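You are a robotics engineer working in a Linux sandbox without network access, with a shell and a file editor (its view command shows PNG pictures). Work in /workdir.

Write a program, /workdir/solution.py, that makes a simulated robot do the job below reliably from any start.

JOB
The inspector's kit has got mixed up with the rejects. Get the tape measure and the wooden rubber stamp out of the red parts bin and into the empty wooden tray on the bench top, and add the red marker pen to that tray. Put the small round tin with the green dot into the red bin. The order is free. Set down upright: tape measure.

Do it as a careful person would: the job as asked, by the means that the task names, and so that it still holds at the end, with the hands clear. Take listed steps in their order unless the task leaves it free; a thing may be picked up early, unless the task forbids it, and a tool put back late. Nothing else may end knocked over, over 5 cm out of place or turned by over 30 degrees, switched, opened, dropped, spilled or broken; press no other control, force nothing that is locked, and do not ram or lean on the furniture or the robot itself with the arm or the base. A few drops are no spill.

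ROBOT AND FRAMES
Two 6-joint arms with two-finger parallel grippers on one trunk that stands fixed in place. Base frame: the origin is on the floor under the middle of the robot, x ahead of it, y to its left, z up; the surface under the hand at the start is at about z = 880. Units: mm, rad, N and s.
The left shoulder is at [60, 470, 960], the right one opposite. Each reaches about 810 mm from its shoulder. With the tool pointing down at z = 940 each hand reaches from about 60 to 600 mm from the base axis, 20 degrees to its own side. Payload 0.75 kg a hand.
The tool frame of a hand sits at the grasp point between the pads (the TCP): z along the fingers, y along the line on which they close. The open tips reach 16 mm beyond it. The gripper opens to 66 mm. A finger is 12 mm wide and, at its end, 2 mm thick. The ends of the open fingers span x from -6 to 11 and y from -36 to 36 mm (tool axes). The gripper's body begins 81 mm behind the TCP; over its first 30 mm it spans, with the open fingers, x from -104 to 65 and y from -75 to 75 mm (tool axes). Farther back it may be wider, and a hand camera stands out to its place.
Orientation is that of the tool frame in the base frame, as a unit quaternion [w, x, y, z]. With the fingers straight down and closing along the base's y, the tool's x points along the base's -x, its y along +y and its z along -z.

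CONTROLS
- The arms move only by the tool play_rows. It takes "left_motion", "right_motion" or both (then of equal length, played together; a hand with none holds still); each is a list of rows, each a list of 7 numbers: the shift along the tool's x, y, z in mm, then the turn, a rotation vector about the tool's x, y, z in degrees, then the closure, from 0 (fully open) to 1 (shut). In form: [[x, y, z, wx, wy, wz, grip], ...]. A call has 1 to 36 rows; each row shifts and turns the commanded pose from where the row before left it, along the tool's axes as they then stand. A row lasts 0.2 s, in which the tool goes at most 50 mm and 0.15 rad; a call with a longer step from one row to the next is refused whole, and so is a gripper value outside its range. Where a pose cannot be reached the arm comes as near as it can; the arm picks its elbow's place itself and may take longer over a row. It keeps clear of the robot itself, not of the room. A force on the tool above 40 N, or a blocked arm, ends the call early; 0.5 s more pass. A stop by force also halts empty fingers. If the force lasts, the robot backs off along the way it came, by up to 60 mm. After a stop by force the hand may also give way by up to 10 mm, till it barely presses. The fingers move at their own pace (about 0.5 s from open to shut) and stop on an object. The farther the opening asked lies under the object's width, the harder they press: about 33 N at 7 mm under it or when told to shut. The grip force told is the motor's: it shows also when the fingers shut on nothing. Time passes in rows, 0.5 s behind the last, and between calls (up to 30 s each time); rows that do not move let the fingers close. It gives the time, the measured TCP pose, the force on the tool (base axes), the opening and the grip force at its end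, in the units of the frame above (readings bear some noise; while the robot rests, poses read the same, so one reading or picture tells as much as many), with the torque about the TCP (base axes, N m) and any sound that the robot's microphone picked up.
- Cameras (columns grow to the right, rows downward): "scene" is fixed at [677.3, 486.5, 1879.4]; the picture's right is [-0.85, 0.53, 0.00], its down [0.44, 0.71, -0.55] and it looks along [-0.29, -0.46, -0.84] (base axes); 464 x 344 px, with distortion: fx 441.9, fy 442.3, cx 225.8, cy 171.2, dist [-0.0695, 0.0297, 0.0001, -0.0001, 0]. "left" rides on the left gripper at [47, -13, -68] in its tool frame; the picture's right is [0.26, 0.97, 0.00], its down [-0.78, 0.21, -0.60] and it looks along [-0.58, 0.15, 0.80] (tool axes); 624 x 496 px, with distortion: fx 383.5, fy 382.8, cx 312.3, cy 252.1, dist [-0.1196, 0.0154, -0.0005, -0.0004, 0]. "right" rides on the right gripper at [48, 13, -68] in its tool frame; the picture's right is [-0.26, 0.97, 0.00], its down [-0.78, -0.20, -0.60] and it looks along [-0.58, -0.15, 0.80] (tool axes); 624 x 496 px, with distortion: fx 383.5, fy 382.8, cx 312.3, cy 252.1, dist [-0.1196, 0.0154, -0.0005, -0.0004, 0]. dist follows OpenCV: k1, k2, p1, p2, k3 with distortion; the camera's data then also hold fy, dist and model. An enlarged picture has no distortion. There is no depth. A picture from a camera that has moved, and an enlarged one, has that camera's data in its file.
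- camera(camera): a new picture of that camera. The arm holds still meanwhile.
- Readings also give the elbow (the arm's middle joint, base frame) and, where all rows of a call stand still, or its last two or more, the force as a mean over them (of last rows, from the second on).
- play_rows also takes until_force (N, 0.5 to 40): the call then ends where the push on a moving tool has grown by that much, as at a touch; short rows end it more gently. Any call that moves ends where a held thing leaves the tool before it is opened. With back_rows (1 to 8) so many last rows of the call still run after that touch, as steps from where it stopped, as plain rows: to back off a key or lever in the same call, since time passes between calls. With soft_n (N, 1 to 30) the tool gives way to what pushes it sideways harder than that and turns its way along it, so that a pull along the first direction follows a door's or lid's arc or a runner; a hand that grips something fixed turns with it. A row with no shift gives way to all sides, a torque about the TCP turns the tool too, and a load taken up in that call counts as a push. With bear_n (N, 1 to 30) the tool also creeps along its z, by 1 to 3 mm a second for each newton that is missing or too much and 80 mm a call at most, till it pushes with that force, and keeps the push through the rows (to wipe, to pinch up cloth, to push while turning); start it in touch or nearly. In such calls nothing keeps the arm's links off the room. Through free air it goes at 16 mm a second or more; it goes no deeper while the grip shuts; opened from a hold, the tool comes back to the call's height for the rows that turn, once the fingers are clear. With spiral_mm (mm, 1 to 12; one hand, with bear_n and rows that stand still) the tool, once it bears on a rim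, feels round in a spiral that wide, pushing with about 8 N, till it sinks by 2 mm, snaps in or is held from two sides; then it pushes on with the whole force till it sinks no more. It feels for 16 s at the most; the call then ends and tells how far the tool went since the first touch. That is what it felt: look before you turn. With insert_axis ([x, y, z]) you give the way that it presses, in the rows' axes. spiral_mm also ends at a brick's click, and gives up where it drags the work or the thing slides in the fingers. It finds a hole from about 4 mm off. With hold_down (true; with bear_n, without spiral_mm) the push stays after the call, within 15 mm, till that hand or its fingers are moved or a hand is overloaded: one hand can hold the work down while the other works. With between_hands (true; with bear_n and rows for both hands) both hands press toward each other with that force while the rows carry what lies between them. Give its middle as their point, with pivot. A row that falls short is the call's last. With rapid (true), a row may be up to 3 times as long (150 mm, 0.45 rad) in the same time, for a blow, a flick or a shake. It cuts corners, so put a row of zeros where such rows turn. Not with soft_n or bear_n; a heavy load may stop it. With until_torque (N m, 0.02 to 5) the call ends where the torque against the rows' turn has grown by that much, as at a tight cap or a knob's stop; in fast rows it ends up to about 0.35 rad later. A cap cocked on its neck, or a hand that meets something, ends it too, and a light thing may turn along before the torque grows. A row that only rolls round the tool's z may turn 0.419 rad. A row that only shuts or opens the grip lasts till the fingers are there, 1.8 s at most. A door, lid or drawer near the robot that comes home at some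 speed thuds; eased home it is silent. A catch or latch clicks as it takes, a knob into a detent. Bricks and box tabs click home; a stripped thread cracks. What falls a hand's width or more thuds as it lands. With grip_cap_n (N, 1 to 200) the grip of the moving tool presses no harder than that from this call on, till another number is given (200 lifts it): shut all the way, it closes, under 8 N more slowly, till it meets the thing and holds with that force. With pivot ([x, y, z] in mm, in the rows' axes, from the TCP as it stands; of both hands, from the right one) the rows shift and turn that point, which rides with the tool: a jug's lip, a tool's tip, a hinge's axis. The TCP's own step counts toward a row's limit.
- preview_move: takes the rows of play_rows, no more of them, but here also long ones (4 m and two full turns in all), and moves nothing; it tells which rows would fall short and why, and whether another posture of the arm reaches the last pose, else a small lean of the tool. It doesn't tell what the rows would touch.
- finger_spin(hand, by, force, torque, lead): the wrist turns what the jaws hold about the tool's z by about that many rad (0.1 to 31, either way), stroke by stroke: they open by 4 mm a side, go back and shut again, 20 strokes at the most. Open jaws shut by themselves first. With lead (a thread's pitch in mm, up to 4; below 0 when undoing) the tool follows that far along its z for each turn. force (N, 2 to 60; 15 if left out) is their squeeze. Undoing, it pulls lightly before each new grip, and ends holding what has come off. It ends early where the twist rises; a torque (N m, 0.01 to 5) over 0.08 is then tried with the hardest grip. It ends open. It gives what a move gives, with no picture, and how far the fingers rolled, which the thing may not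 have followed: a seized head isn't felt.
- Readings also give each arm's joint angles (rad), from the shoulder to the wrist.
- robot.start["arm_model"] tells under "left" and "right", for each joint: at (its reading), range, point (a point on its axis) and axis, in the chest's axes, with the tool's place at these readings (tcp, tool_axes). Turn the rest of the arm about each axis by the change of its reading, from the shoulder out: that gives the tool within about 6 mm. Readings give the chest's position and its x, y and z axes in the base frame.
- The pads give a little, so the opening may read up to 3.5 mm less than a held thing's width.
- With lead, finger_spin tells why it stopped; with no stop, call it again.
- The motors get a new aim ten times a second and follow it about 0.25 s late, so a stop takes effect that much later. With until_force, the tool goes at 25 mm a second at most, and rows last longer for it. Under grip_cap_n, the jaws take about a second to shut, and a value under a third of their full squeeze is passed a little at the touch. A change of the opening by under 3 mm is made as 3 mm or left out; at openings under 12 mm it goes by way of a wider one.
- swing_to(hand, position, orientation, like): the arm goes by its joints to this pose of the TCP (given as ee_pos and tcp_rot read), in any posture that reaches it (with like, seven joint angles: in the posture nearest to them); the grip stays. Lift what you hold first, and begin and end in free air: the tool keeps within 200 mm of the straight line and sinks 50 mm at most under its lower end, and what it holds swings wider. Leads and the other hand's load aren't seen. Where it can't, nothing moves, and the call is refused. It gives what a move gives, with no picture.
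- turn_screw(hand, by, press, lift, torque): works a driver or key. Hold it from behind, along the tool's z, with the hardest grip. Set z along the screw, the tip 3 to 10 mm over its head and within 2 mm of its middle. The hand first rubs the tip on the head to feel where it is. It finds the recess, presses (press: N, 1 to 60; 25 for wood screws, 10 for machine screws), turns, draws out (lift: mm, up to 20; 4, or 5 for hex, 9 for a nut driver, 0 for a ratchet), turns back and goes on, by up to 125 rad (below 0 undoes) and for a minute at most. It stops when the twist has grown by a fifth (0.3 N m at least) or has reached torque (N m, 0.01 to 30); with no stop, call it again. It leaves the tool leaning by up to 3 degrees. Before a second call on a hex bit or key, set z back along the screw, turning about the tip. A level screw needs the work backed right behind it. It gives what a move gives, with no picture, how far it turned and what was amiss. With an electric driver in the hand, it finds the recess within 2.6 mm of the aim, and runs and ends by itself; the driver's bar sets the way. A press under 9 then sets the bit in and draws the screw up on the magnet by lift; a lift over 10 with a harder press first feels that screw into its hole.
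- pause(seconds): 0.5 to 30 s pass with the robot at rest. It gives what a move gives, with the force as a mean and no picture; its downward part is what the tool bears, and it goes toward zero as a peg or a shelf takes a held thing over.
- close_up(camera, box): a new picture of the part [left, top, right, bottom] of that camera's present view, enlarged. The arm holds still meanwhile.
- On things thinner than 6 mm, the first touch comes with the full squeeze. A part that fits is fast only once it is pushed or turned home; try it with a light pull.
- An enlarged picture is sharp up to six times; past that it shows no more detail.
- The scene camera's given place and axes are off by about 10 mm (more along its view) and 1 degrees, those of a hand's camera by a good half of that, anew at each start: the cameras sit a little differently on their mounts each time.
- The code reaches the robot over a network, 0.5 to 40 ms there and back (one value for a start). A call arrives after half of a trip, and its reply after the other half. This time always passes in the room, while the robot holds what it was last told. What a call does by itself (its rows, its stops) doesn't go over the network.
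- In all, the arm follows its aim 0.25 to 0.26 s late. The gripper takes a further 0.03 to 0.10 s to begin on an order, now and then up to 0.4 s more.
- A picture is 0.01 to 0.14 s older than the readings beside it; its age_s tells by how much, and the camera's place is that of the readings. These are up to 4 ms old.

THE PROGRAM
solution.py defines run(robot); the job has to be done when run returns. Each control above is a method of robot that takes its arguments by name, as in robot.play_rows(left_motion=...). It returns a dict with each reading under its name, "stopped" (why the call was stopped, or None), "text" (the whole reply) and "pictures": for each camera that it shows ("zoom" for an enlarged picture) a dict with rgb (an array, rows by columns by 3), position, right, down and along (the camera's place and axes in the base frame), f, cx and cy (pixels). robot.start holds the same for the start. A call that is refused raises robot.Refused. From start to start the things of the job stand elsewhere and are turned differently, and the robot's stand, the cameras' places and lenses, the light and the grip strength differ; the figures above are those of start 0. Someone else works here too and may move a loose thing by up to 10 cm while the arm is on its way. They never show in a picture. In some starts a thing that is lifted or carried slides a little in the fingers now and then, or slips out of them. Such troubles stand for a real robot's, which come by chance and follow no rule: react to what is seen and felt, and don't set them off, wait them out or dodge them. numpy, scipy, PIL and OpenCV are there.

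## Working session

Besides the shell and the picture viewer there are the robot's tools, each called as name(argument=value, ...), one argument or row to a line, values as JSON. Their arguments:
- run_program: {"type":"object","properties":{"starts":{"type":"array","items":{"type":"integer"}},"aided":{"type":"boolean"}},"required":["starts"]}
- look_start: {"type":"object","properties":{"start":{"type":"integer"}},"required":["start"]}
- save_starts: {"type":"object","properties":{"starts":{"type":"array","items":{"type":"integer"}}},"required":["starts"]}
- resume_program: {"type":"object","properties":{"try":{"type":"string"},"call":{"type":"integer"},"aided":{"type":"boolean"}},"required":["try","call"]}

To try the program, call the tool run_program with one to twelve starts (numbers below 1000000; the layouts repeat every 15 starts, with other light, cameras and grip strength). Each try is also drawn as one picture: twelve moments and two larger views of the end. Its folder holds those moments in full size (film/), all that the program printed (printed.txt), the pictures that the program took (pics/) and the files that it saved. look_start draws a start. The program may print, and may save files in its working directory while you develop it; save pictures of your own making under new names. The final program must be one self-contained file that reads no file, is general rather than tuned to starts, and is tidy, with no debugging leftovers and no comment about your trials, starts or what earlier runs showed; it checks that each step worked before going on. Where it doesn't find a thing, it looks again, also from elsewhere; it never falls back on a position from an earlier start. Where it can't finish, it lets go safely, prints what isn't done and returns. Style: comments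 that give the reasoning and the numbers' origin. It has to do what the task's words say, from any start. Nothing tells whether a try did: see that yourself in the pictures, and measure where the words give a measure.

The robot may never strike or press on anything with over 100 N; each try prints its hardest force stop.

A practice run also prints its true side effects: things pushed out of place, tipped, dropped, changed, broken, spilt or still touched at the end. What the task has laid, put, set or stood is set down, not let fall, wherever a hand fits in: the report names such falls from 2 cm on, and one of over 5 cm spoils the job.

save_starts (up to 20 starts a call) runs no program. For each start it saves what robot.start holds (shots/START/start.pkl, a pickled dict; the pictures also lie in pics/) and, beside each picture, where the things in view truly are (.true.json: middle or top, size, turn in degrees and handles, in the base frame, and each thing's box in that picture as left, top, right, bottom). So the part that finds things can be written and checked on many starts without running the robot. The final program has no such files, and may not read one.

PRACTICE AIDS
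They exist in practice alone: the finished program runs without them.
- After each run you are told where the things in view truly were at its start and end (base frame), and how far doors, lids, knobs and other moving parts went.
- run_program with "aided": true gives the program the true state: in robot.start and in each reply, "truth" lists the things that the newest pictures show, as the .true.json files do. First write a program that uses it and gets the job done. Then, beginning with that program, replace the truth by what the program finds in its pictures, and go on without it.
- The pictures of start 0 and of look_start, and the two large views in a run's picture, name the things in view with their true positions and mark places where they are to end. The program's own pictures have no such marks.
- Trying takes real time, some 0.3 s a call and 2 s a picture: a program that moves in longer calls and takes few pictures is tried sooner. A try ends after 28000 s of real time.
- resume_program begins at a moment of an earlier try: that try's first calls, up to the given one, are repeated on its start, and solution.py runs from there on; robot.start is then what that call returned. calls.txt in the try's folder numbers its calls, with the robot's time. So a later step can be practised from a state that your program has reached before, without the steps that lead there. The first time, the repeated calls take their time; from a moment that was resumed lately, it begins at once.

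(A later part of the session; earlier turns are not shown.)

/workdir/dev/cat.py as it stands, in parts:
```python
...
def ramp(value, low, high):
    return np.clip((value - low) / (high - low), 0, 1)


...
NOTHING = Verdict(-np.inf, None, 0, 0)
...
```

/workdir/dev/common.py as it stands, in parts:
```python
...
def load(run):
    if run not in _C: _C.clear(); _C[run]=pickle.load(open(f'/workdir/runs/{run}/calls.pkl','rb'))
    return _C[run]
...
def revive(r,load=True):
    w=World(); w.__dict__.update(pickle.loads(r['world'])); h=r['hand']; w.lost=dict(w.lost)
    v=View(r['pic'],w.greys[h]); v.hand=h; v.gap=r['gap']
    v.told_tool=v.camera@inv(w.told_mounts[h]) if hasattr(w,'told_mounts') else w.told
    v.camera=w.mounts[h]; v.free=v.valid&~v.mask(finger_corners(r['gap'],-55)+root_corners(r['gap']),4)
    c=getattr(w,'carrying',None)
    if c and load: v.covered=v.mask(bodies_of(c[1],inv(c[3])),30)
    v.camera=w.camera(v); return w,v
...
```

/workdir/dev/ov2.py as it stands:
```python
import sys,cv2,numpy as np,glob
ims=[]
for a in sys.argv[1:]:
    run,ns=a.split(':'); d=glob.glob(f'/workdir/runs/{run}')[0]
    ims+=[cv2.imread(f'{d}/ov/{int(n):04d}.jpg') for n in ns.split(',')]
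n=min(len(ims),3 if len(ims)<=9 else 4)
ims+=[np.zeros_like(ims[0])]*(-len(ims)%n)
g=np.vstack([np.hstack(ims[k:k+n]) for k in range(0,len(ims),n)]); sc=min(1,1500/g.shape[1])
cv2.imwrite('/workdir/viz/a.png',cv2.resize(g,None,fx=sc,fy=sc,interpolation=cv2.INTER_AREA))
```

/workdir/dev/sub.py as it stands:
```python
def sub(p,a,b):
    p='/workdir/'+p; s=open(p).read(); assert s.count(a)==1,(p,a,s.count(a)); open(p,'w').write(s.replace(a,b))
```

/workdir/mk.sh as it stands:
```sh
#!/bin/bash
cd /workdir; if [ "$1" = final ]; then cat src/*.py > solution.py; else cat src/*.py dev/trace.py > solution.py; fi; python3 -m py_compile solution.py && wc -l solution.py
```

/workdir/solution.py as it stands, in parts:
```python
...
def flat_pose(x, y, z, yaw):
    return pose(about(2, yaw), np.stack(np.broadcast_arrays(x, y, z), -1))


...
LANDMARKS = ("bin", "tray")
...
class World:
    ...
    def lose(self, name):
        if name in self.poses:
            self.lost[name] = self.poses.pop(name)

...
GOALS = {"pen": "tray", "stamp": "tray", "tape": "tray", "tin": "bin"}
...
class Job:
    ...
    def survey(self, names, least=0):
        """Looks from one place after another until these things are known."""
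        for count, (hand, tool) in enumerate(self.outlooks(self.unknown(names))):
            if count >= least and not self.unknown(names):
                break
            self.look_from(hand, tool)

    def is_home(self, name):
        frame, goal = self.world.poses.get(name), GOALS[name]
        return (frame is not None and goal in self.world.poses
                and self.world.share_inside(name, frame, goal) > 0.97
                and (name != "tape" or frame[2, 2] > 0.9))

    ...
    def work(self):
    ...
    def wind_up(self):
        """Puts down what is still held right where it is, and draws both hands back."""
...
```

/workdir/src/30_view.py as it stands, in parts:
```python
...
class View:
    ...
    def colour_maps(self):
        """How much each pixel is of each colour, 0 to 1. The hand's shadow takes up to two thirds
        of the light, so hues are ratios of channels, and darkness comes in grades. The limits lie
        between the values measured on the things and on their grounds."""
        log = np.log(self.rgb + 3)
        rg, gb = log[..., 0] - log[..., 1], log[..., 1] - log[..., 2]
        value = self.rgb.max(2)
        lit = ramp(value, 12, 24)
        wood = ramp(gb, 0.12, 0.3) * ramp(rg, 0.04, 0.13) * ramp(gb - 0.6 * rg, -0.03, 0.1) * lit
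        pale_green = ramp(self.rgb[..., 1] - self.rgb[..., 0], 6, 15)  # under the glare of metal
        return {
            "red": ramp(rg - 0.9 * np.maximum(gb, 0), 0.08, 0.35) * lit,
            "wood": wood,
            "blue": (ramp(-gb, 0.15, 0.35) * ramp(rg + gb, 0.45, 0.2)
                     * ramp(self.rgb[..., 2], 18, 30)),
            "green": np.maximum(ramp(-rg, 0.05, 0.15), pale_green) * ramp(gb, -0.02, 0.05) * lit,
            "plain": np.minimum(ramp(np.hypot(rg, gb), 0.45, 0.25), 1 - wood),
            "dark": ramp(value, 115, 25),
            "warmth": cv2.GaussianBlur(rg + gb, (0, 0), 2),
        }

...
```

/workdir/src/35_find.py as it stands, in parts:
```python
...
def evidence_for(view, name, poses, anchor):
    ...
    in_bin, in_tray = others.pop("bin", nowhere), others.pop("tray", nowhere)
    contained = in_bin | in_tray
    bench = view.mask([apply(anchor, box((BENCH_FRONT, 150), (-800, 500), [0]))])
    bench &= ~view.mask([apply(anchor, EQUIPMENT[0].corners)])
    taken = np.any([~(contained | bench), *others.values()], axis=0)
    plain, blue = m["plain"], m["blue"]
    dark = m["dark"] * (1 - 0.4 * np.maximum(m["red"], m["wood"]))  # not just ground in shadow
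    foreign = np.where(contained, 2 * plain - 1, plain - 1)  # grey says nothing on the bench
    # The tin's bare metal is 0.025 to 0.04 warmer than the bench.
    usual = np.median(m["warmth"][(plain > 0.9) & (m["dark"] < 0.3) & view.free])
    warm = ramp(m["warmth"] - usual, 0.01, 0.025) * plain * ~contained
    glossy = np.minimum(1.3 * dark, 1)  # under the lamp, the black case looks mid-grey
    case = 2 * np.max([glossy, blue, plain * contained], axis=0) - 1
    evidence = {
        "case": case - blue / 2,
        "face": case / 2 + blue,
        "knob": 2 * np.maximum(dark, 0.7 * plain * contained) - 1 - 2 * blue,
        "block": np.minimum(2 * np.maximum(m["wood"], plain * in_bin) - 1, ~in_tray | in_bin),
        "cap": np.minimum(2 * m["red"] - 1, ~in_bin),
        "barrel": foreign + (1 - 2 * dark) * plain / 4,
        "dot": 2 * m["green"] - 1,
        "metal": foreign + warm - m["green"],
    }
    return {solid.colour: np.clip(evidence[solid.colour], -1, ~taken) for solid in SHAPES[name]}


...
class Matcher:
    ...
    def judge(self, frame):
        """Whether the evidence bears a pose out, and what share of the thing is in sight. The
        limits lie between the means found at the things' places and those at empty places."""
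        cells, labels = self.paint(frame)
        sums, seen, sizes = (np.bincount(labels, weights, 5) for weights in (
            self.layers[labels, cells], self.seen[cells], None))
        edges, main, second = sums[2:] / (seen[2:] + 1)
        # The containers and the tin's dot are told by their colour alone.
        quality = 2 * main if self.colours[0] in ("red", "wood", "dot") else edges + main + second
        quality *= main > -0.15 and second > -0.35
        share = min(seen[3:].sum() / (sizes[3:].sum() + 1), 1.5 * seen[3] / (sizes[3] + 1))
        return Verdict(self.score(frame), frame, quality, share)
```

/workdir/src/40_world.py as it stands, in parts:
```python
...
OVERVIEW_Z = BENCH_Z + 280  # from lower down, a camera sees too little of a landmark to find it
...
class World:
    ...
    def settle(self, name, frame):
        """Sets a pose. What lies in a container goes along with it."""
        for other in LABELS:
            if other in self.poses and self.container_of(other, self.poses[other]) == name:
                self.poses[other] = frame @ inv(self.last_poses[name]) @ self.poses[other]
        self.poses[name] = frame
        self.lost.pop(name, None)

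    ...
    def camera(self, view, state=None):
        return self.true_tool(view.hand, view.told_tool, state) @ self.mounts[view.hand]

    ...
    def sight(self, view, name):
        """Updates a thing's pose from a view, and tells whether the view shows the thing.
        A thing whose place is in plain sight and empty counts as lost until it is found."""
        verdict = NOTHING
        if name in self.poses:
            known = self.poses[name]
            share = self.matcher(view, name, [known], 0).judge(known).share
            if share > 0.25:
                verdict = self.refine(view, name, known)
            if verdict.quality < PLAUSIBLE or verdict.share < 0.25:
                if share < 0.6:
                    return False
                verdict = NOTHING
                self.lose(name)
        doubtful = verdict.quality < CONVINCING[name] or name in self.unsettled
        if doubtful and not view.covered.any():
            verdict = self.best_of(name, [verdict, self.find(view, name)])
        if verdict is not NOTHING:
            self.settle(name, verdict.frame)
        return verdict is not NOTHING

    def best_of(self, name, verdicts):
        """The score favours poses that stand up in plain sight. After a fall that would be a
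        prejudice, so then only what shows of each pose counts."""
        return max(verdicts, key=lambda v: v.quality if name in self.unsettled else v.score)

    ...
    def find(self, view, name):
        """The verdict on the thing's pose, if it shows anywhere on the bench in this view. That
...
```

View /workdir/viz/a.png

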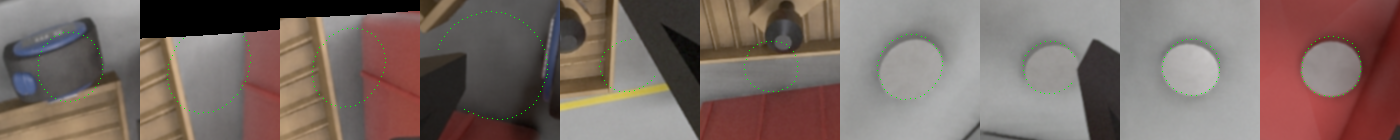

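```bash
cd /workdir && PYTHONPATH=dev python3 - <<'EOF'
from sub import sub
sub('src/30_view.py','''            "warmth": cv2.GaussianBlur(rg + gb, (0, 0), 2),
''','''            "warm": ramp(cv2.GaussianBlur(rg + gb, (0, 0), 2), 0.012, 0.028),  # bare tin
''')
sub('src/35_find.py','''    # The tin's bare metal is 0.025 to 0.04 warmer than the bench.
    usual = np.median(m["warmth"][(plain > 0.9) & (m["dark"] < 0.3) & view.free])
    warm = ramp(m["warmth"] - usual, 0.01, 0.025) * plain * ~contained
''','')
sub('src/35_find.py','''"metal": foreign + warm - m["green"],''','''"metal": foreign + m["warm"] * plain * ~contained - m["green"],''')
sub('src/35_find.py','''        edges, main, second = sums[2:] / (seen[2:] + 1)
        # The containers and the tin's dot are told by their colour alone.
        quality = 2 * main if self.colours[0] in ("red", "wood", "dot") else edges + main + second
''','''        halo, edges, main, second = sums[1:] / (seen[1:] + 1)
        # The containers and the tin's dot are told by their colour alone. Its bare underside has
        # no second colour, and has to stand out from what is round it instead.
        if self.colours[0] in ("red", "wood", "dot"):
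            quality = 2 * main
        else:
            quality = edges + main + (1.5 * halo if self.colours[0] == "metal" else second)
''')
EOF
cd dev; OMP_NUM_THREADS=1 timeout 570 python3 e11.py tin '027*,026*,018*' 0.4; OMP_NUM_THREADS=1 timeout 400 python3 e11.py tape '027*,026*,012_start16' 0.2
```

```text
standing 245 centre in view 135 ok 87 wrong stance 0 false 1 q ok [1.08 1.52 1.89] err [2. 4.] t 0.6
     027_start223 74 False False 358 True True 0.89 282 0.5
fallen 22 centre in view 13 ok 8 wrong stance 0 false 0 q ok [0.9  0.98 1.44] err [3. 4.] t 0.6
     027_start221 198 True True 516 False False 0 -1 0.5
     027_start221 200 True True 684 False False 0 -1 0.5
     027_start221 214 True True 401 False False 0 -1 0.7
     027_start223 137 True True 973 False False 0 -1 0.7
     027_start223 174 True True 686 False False 0 -1 0.7
standing 112 centre in view 80 ok 61 wrong stance 2 false 0 q ok [1.51 1.89 2.21] err [1. 4.] t 3.5
     026_start213 219 False True 339 True True 1.55 22 3.2
     027_start225 86 False True 241 True True 1.42 31 4.0
fallen 43 centre in view 22 ok 15 wrong stance 2 false 0 q ok [1.99 2.07 2.32] err [3.  8.2] t 3.5
     012_start16 154 True True 154 True False 1.75 28 3.9
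     027_start227 64 True False 232 True False 1.51 22 4.3
     012_start16 78 True True 497 False False 0 -1 3.7
     012_start16 81 True True 699 False False 0 -1 5.4
     012_start16 90 True True 397 False False 0 -1 4.7
     012_start16 126 True True 268 False False 0 -1 4.6
     012_start16 171 True True 396 False False 0 -1 4.3
```

```bash
cd /workdir && cat > dev/exp1.py <<'EOF'

def _exp(robot):
    job=Job(robot); w=job.world
    n=open('/tmp/unsettled').read().split()[0]
    job.survey(LANDMARKS,least=4)
    w.lose(n); w.lost[n]=flat_pose(430,110,884,0); w.unsettled.add(n)
    job.work(); job.wind_up()
    print({n:job.is_home(n) for n in GOALS})
_run=_exp
EOF
./mk.sh && cat dev/exp1.py >> solution.py && echo tin > /tmp/unsettled; sed -n '126,129p' runs/027_start223/calls.txt | cut -c1-100
```

```text
1840 solution.py
126 214.5 s play_rows
127 216.4 s play_rows
128 217.9 s play_rows
129 220.4 s play_rows
```

resume_program(
  try="027_start223",
  call=127,
  aided=true,
)

```text
start 223: the program ran to its end; ended at 446 s after 107 calls; force stops 1, the hardest at 40 N; side effects: none; picture: runs/028_start223/film.png
truly, at the start (base frame, mm): tape measure middle [380.0, 120.0, 917.0], turned -90.0 degrees; wooden tray top [389.0, -76.0, 884.0], turned 84.0 degrees; rubber stamp middle [465.0, 120.0, 923.0], turned -90.0 degrees; marker pen middle [416.0, -222.0, 889.0], turned -26.0 degrees; green-dot desiccant tin middle [471.0, 260.0, 887.0], turned -11.0 degrees; reject bin top [420.0, 120.0, 884.0], turned -90.0 degrees; reject bin middle [420.0, 120.0, 942.0], turned -90.0 degrees; empty wooden tray middle [389.0, -76.0, 893.0], turned 84.0 degrees; brass cartridge middle [592.0, -510.0, 893.0], turned 3.0 degrees; brass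 cartridge middle [614.0, -510.0, 893.0], turned 3.0 degrees; right bench drawer middle [399.0, -400.0, 752.0], slid to 0.0 (shut 0.0, open 360.0); brass cartridge middle [635.0, -510.0, 893.0], turned 3.0 degrees; brass cartridge middle [592.0, -250.0, 897.0], turned 3.0 degrees; brass cartridge middle [657.0, -510.0, 893.0], turned 3.0 degrees
truly, at the end (base frame, mm): tape measure middle [329.0, -38.0, 922.0], turned 175.0 degrees; wooden tray top [389.0, -76.0, 884.0], turned 84.0 degrees; rubber stamp middle [414.0, -56.0, 928.0], turned -151.0 degrees; marker pen middle [380.0, -98.0, 898.0], turned -6.0 degrees; green-dot desiccant tin middle [426.0, 95.0, 891.0], turned -60.0 degrees; reject bin top [419.0, 118.0, 884.0], turned -90.0 degrees; bench scale tare button middle [561.0, 420.0, 944.0], slid to -0.0 (shut 0.0, open 2.0); brass cartridge middle [592.0, -510.0, 893.0], turned 3.0 degrees; brass cartridge middle [614.0, -510.0, 893.0], turned 3.0 degrees; reject bin middle [419.0, 118.0, 942.0], turned -90.0 degrees; left bench drawer middle [399.0, 500.0, 752.0], slid to 0.0 (shut 0.0, open 360.0); right bench drawer middle [399.0, -400.0, 752.0], slid to 0.0 (shut 0.0, open 360.0); brass cartridge middle [635.0, -510.0, 893.0], turned 3.0 degrees; brass cartridge middle [592.0, -250.0, 897.0], turned 3.0 degrees; brass cartridge middle [657.0, -510.0, 893.0], turned 3.0 degrees; metal frame middle [700.0, -250.0, 1045.0], turned -90.0 degrees
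truly, parts that move: right bench drawer slides from 0 (shut) to 360 (open) mm: 0 at the start, 0 to 0 on the way, 0 at the end; bench scale tare button slides from 0 (shut) to 2 (open) mm: -0 at the start, -0 to -0 on the way, -0 at the end; left bench drawer slides from 0 (shut) to 360 (open) mm: 0 at the start, 0 to 0 on the way, 0 at the end
stopped in row 2 (right hand): the force on the tool passed its limit at 40 N (the readings are from after the stop); the commanded pose is now the measured one
{'pen': True, 'stamp': True, 'tape': np.True_, 'tin': True}
```

resume_program(
  try="027_start221",
  call=190,
  aided=true,
)

```text
start 221: the program ran to its end; ended at 819 s after 195 calls; force stops 5, the hardest at 40 N; side effects: spent tin was dropped, not set down; green-dot desiccant tin was let fall 15 cm into its place; picture: runs/029_start221/film.png
truly, at the start (base frame, mm): tape measure middle [380.0, 70.0, 917.0], turned -90.0 degrees; wooden tray top [351.0, -192.0, 884.0], turned 146.0 degrees; rubber stamp middle [465.0, 70.0, 923.0], turned -90.0 degrees; marker pen middle [457.0, -427.0, 889.0], turned 97.0 degrees; green-dot desiccant tin middle [446.0, 283.0, 887.0], turned -27.0 degrees; empty wooden tray middle [351.0, -192.0, 893.0], turned 146.0 degrees; bench scale tare button middle [562.0, 370.0, 944.0], slid to -0.0 (shut 0.0, open 2.0); reject bin middle [420.0, 70.0, 942.0], turned -90.0 degrees; metal frame middle [700.0, -300.0, 1045.0], turned -90.0 degrees; brass cartridge middle [592.0, -300.0, 897.0], turned 3.0 degrees; brass cartridge middle [614.0, -300.0, 897.0], turned 3.0 degrees; left bench drawer middle [399.0, 450.0, 752.0], slid to 0.0 (shut 0.0, open 360.0)
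truly, at the end (base frame, mm): tape measure middle [361.0, -133.0, 922.0], turned -124.0 degrees; wooden tray top [352.0, -191.0, 884.0], turned 146.0 degrees; rubber stamp middle [309.0, -198.0, 928.0], turned -125.0 degrees; marker pen middle [375.0, -197.0, 898.0], turned -125.0 degrees; green-dot desiccant tin middle [419.0, 103.0, 891.0], turned 51.0 degrees; reject bin top [420.0, 70.0, 884.0], turned -90.0 degrees; bench scale tare button middle [562.0, 370.0, 944.0], slid to -0.0 (shut 0.0, open 2.0); empty wooden tray middle [352.0, -191.0, 893.0], turned 146.0 degrees; brass cartridge middle [592.0, -300.0, 897.0], turned 3.0 degrees; brass cartridge middle [592.0, -560.0, 893.0], turned 3.0 degrees; brass cartridge middle [613.0, -560.0, 893.0], turned 3.0 degrees; left bench drawer middle [399.0, 450.0, 752.0], slid to 0.0 (shut 0.0, open 360.0); metal frame middle [700.0, -300.0, 1045.0], turned -90.0 degrees; right bench drawer middle [399.0, -450.0, 752.0], slid to 0.0 (shut 0.0, open 360.0); brass cartridge middle [614.0, -300.0, 897.0], turned 3.0 degrees; brass cartridge middle [635.0, -300.0, 897.0], turned 3.0 degrees
truly, parts that move: bench scale tare button slides from 0 (shut) to 2 (open) mm: -0 at the start, -0 to -0 on the way, -0 at the end; left bench drawer slides from 0 (shut) to 360 (open) mm: 0 at the start, 0 to 0 on the way, 0 at the end; right bench drawer slides from 0 (shut) to 360 (open) mm: 0 at the start, 0 to 0 on the way, 0 at the end
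{'pen': False, 'stamp': False, 'tape': False, 'tin': False}
```

```bash
cd /workdir && grep -E "look|MOVED|===|SETBACK|tin" runs/029_start221/trace.txt | grep -v TRUTH | sed -E 's/ gap [0-9.]+ n=1 med=0.00//' | cut -c1-130 | head -24; grep -B3 -A1 STOPPED runs/028_start223/trace.txt | cut -c1-150; python3 dev/ov2.py 029_start221:$(grep look runs/029_start221/trace.txt | head -6 | sed -E 's/^\[([0-9]+)\].*/\1/' | paste -sd,)
```

```text
[4] look left [ 318.1  423.1 1151.5] yaw-75 lean3 side-2 bin [435.7  70.9] 3 NO tray
[6] look right [ 318.8 -444.3 1151.1] yaw73 lean2 side1 bin [427.5  71.6] 2 NO tray
[10] look left [ 353.8   92.9 1135.8] yaw-1 lean2 side-4 bin [422.2  72.1] 1 NO tray
[12] look left [ 330.4  299.7 1139.5] yaw0 lean-10 side-1 bin [421.9  71.7] 1 NO tray
[17] look right [ 329.4 -299.5 1140.9] yaw-0 lean-10 side-0 bin [421.9  71.7] 1 NO tray
[22] look left [ 400.2  299.7 1141.8] yaw90 lean-10 side-0 bin [421.9  71.7] 1 NO tray
[27] look right [ 400.6 -299.5 1140.5] yaw-90 lean-10 side0 bin [421.9  71.7] 1 NO tray
[33] look left [ 399.6  150.2 1139. ] yaw-89 lean-3 side7 bin [422.2  70.8] 1 NO tray
[38] look right [ 402.6 -156.8 1137.8] yaw90 lean-4 side-6 bin [417.4  70.1] 0 NO tray
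[43] look left [ 400.1   99.6 1141.1] yaw90 lean-14 side-3 bin [418.   69.2] -0 NO tray
[48] look right [ 400.2 -101.7 1139.9] yaw-90 lean-12 side3 bin [417.7  69.6] -0 NO tray
[53] look left [ 349.8  129.1 1133.3] yaw-0 lean-0 side0 bin [418.   69.4] -0 NO tray
[56] look left [ 322.4  430.7 1149.2] yaw-75 lean1 side-1 bin [418.   69.4] -0 NO tray
[58] look right [ 318.9 -450.9 1148.6] yaw75 lean-0 side0 bin [417.6  69.2] -0 NO tray
[62] look left [ 338.    88.5 1136.4] yaw-0 lean2 side-3 bin [417.5  69.3] -0 NO tray
[64] look left [ 329.5  300.8 1136.8] yaw0 lean-10 side-0 bin [417.5  69.1] -0 NO tray
[69] look right [ 329.8 -299.4 1141.1] yaw-0 lean-10 side-0 bin [417.5  69.1] -0 NO tray
[74] look left [ 400.6  299.3 1138.8] yaw90 lean-10 side0 bin [417.5  69.1] -0 NO tray
[79] look right [ 399.3 -299.8 1140.4] yaw-90 lean-10 side-0 bin [417.5  69.1] -0 NO tray
[84] look left [ 400.3  149.2 1139.9] yaw-89 lean-3 side7 bin [417.3  68.9] -0 NO tray
[89] look right [ 400.2 -150.4 1140.5] yaw90 lean-3 side-7 bin [417.1  68.9] -0 NO tray
[94] look left [ 399.3   98.2 1140.5] yaw90 lean-14 side-3 bin [417.3  68.7] -0 NO tray
[99] look right [ 400.4 -100.1 1137.8] yaw-90 lean-13 side3 bin [417.4  68.8] -0 NO tray
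[103] look left [ 319.   430.5 1149. ] yaw-75 lean-0 side-0 bin [417.6  68.9] -0 NO tray
[61]    sight tape [333.1 -36.3 922.5] -54 tilt 0 q1.58 s0.99 
[62] opening right 58.0 -> 57.5 0.1
[63]    TRUTH tape [328.0, -39.0, 922.0] 175.0 0 889.0
[65] STOPPED stopped in row 2 (right hand): the force on the tool passed its limit at 40 N (the readings are from after the
[65]    TRUTH tape [329.0, -38.0, 922.0] 175.0 1 889.0
```

View /workdir/viz/a.png

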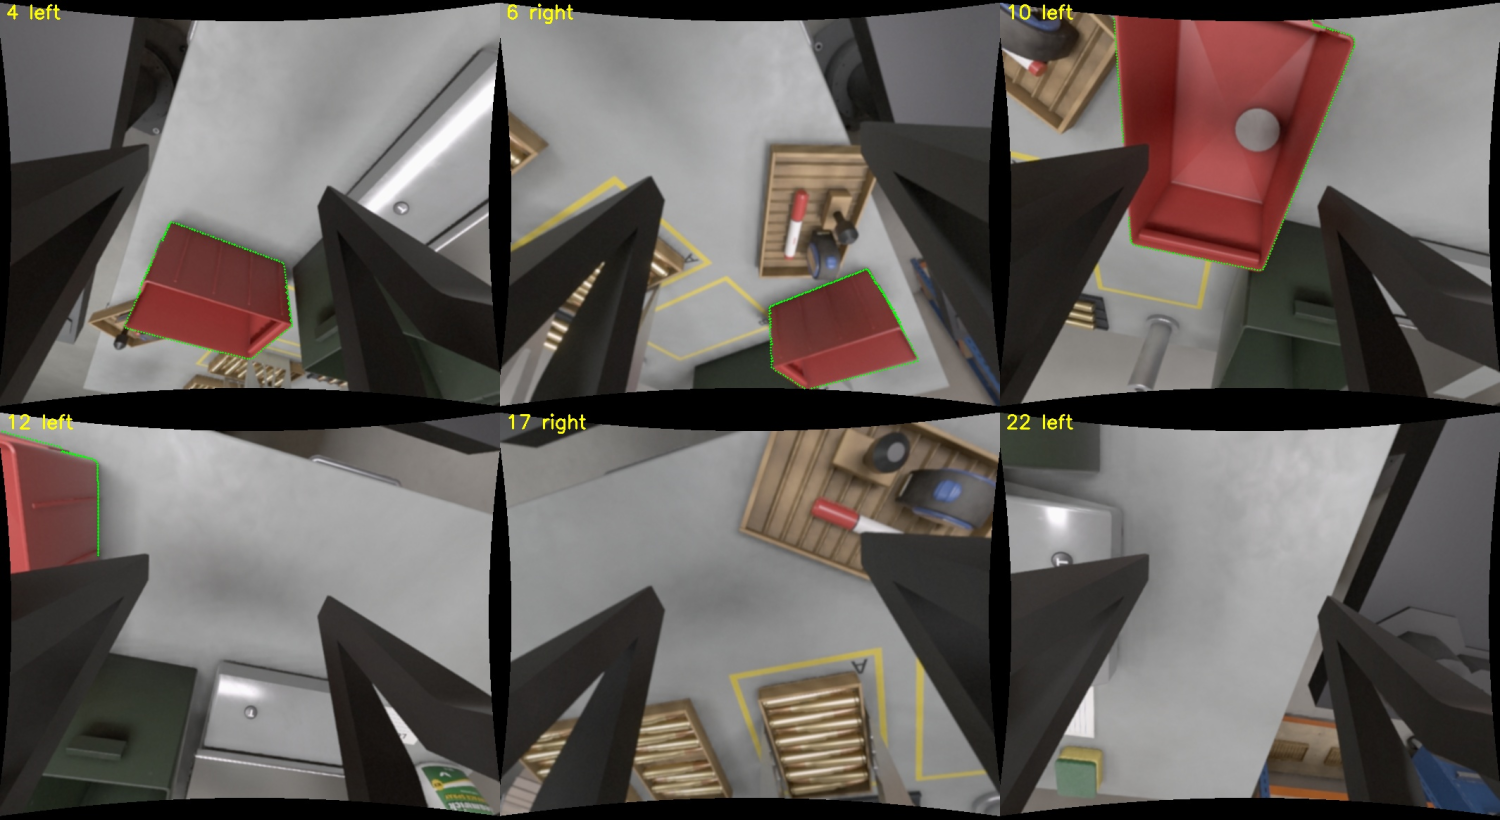

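```bash
cd /workdir && PYTHONPATH=dev python3 - <<'EOF'
from sub import sub
sub('src/40_world.py','''            verdict = self.best_of(name, [verdict, self.find(view, name)])
        if verdict is not NOTHING:
            self.settle(name, verdict.frame)
        return verdict is not NOTHING
''','''            # The known pose has a head start, lest it be swapped for itself turned round.
            verdict = verdict._replace(score=verdict.score + 0.03, quality=verdict.quality + 0.1)
            verdict = self.best_of(name, [verdict, self.find(view, name)])
        if verdict.frame is not None:
            self.settle(name, verdict.frame)
        return verdict.frame is not None
''')
EOF
cd dev; python3 ds.py 029 >/dev/null; cat > t53.py <<'EOF'
from common import *
from multiprocessing import Pool
cv2.setNumThreads(1)
def one(f):
    out=[]
    for k,r in enumerate(pickle.load(open(f,'rb'))):
        if k%3!=1 and '029' not in f or k>24: continue
        w,v=revive(r)
        if 'bin' not in w.poses or v.camera[2,3]<OVERVIEW_Z or getattr(w,'carrying',None): continue
        t=w.poses['tray'][:2,3] if 'tray' in w.poses else [351,-192] if '029' in f else None
        if t is None: continue
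        w.poses={'bin':w.poses['bin']}; w.find(v,'tray'); b=w.best
        if b.frame is not None: out.append((np.linalg.norm(b.frame[:2,3]-t)<25,round(b.quality,2),r['run'],r['n']))
    return out
with Pool(2) as P: res=sum(P.map(one,sorted(glob.glob('/workdir/ds/02[679]*.pkl')),1),[])
print('right',sorted(float(r[1]) for r in res if r[0])); print('wrong',sorted(float(r[1]) for r in res if not r[0]))
EOF
OMP_NUM_THREADS=1 python3 t53.py
```

```text
right [0.9, 0.91, 0.94, 1.37, 1.42, 1.57, 1.77, 1.77, 1.78, 1.8, 1.8, 1.81, 1.81, 1.82, 1.82, 1.83, 1.83, 1.83, 1.84, 1.86, 1.86, 1.87, 1.9, 1.9]
wrong [0.53, 0.69, 0.7]
```

```bash
cd /workdir && cat mk.sh && wc -l src/* && grep -n "CONVINCING" src/* && ls
```

```text
#!/bin/bash
cd /workdir; if [ "$1" = final ]; then cat src/*.py > solution.py; else cat src/*.py dev/trace.py > solution.py; fi; python3 -m py_compile solution.py && wc -l solution.py
  136 src/10_head.py
  203 src/20_models.py
  201 src/30_view.py
  159 src/35_find.py
  302 src/40_world.py
  327 src/50_plan.py
  173 src/60_arm.py
  263 src/70_job.py
 1764 total
src/35_find.py:7:CONVINCING = {"bin": 1.0, "tray": 1.0, "tape": 1.15, "stamp": 0.8, "pen": 1.0, "tin": 0.7}
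src/40_world.py:255:        doubtful = verdict.quality < CONVINCING[name] or name in self.unsettled
src/40_world.py:300:        return best if best.quality > CONVINCING[name] else NOTHING
__pycache__
dev
ds
mk.sh
pics
runs
shots
solution.py
solution_019.py
src
src_v1
src_v2
src_v3
src_v4
start0
viz
```

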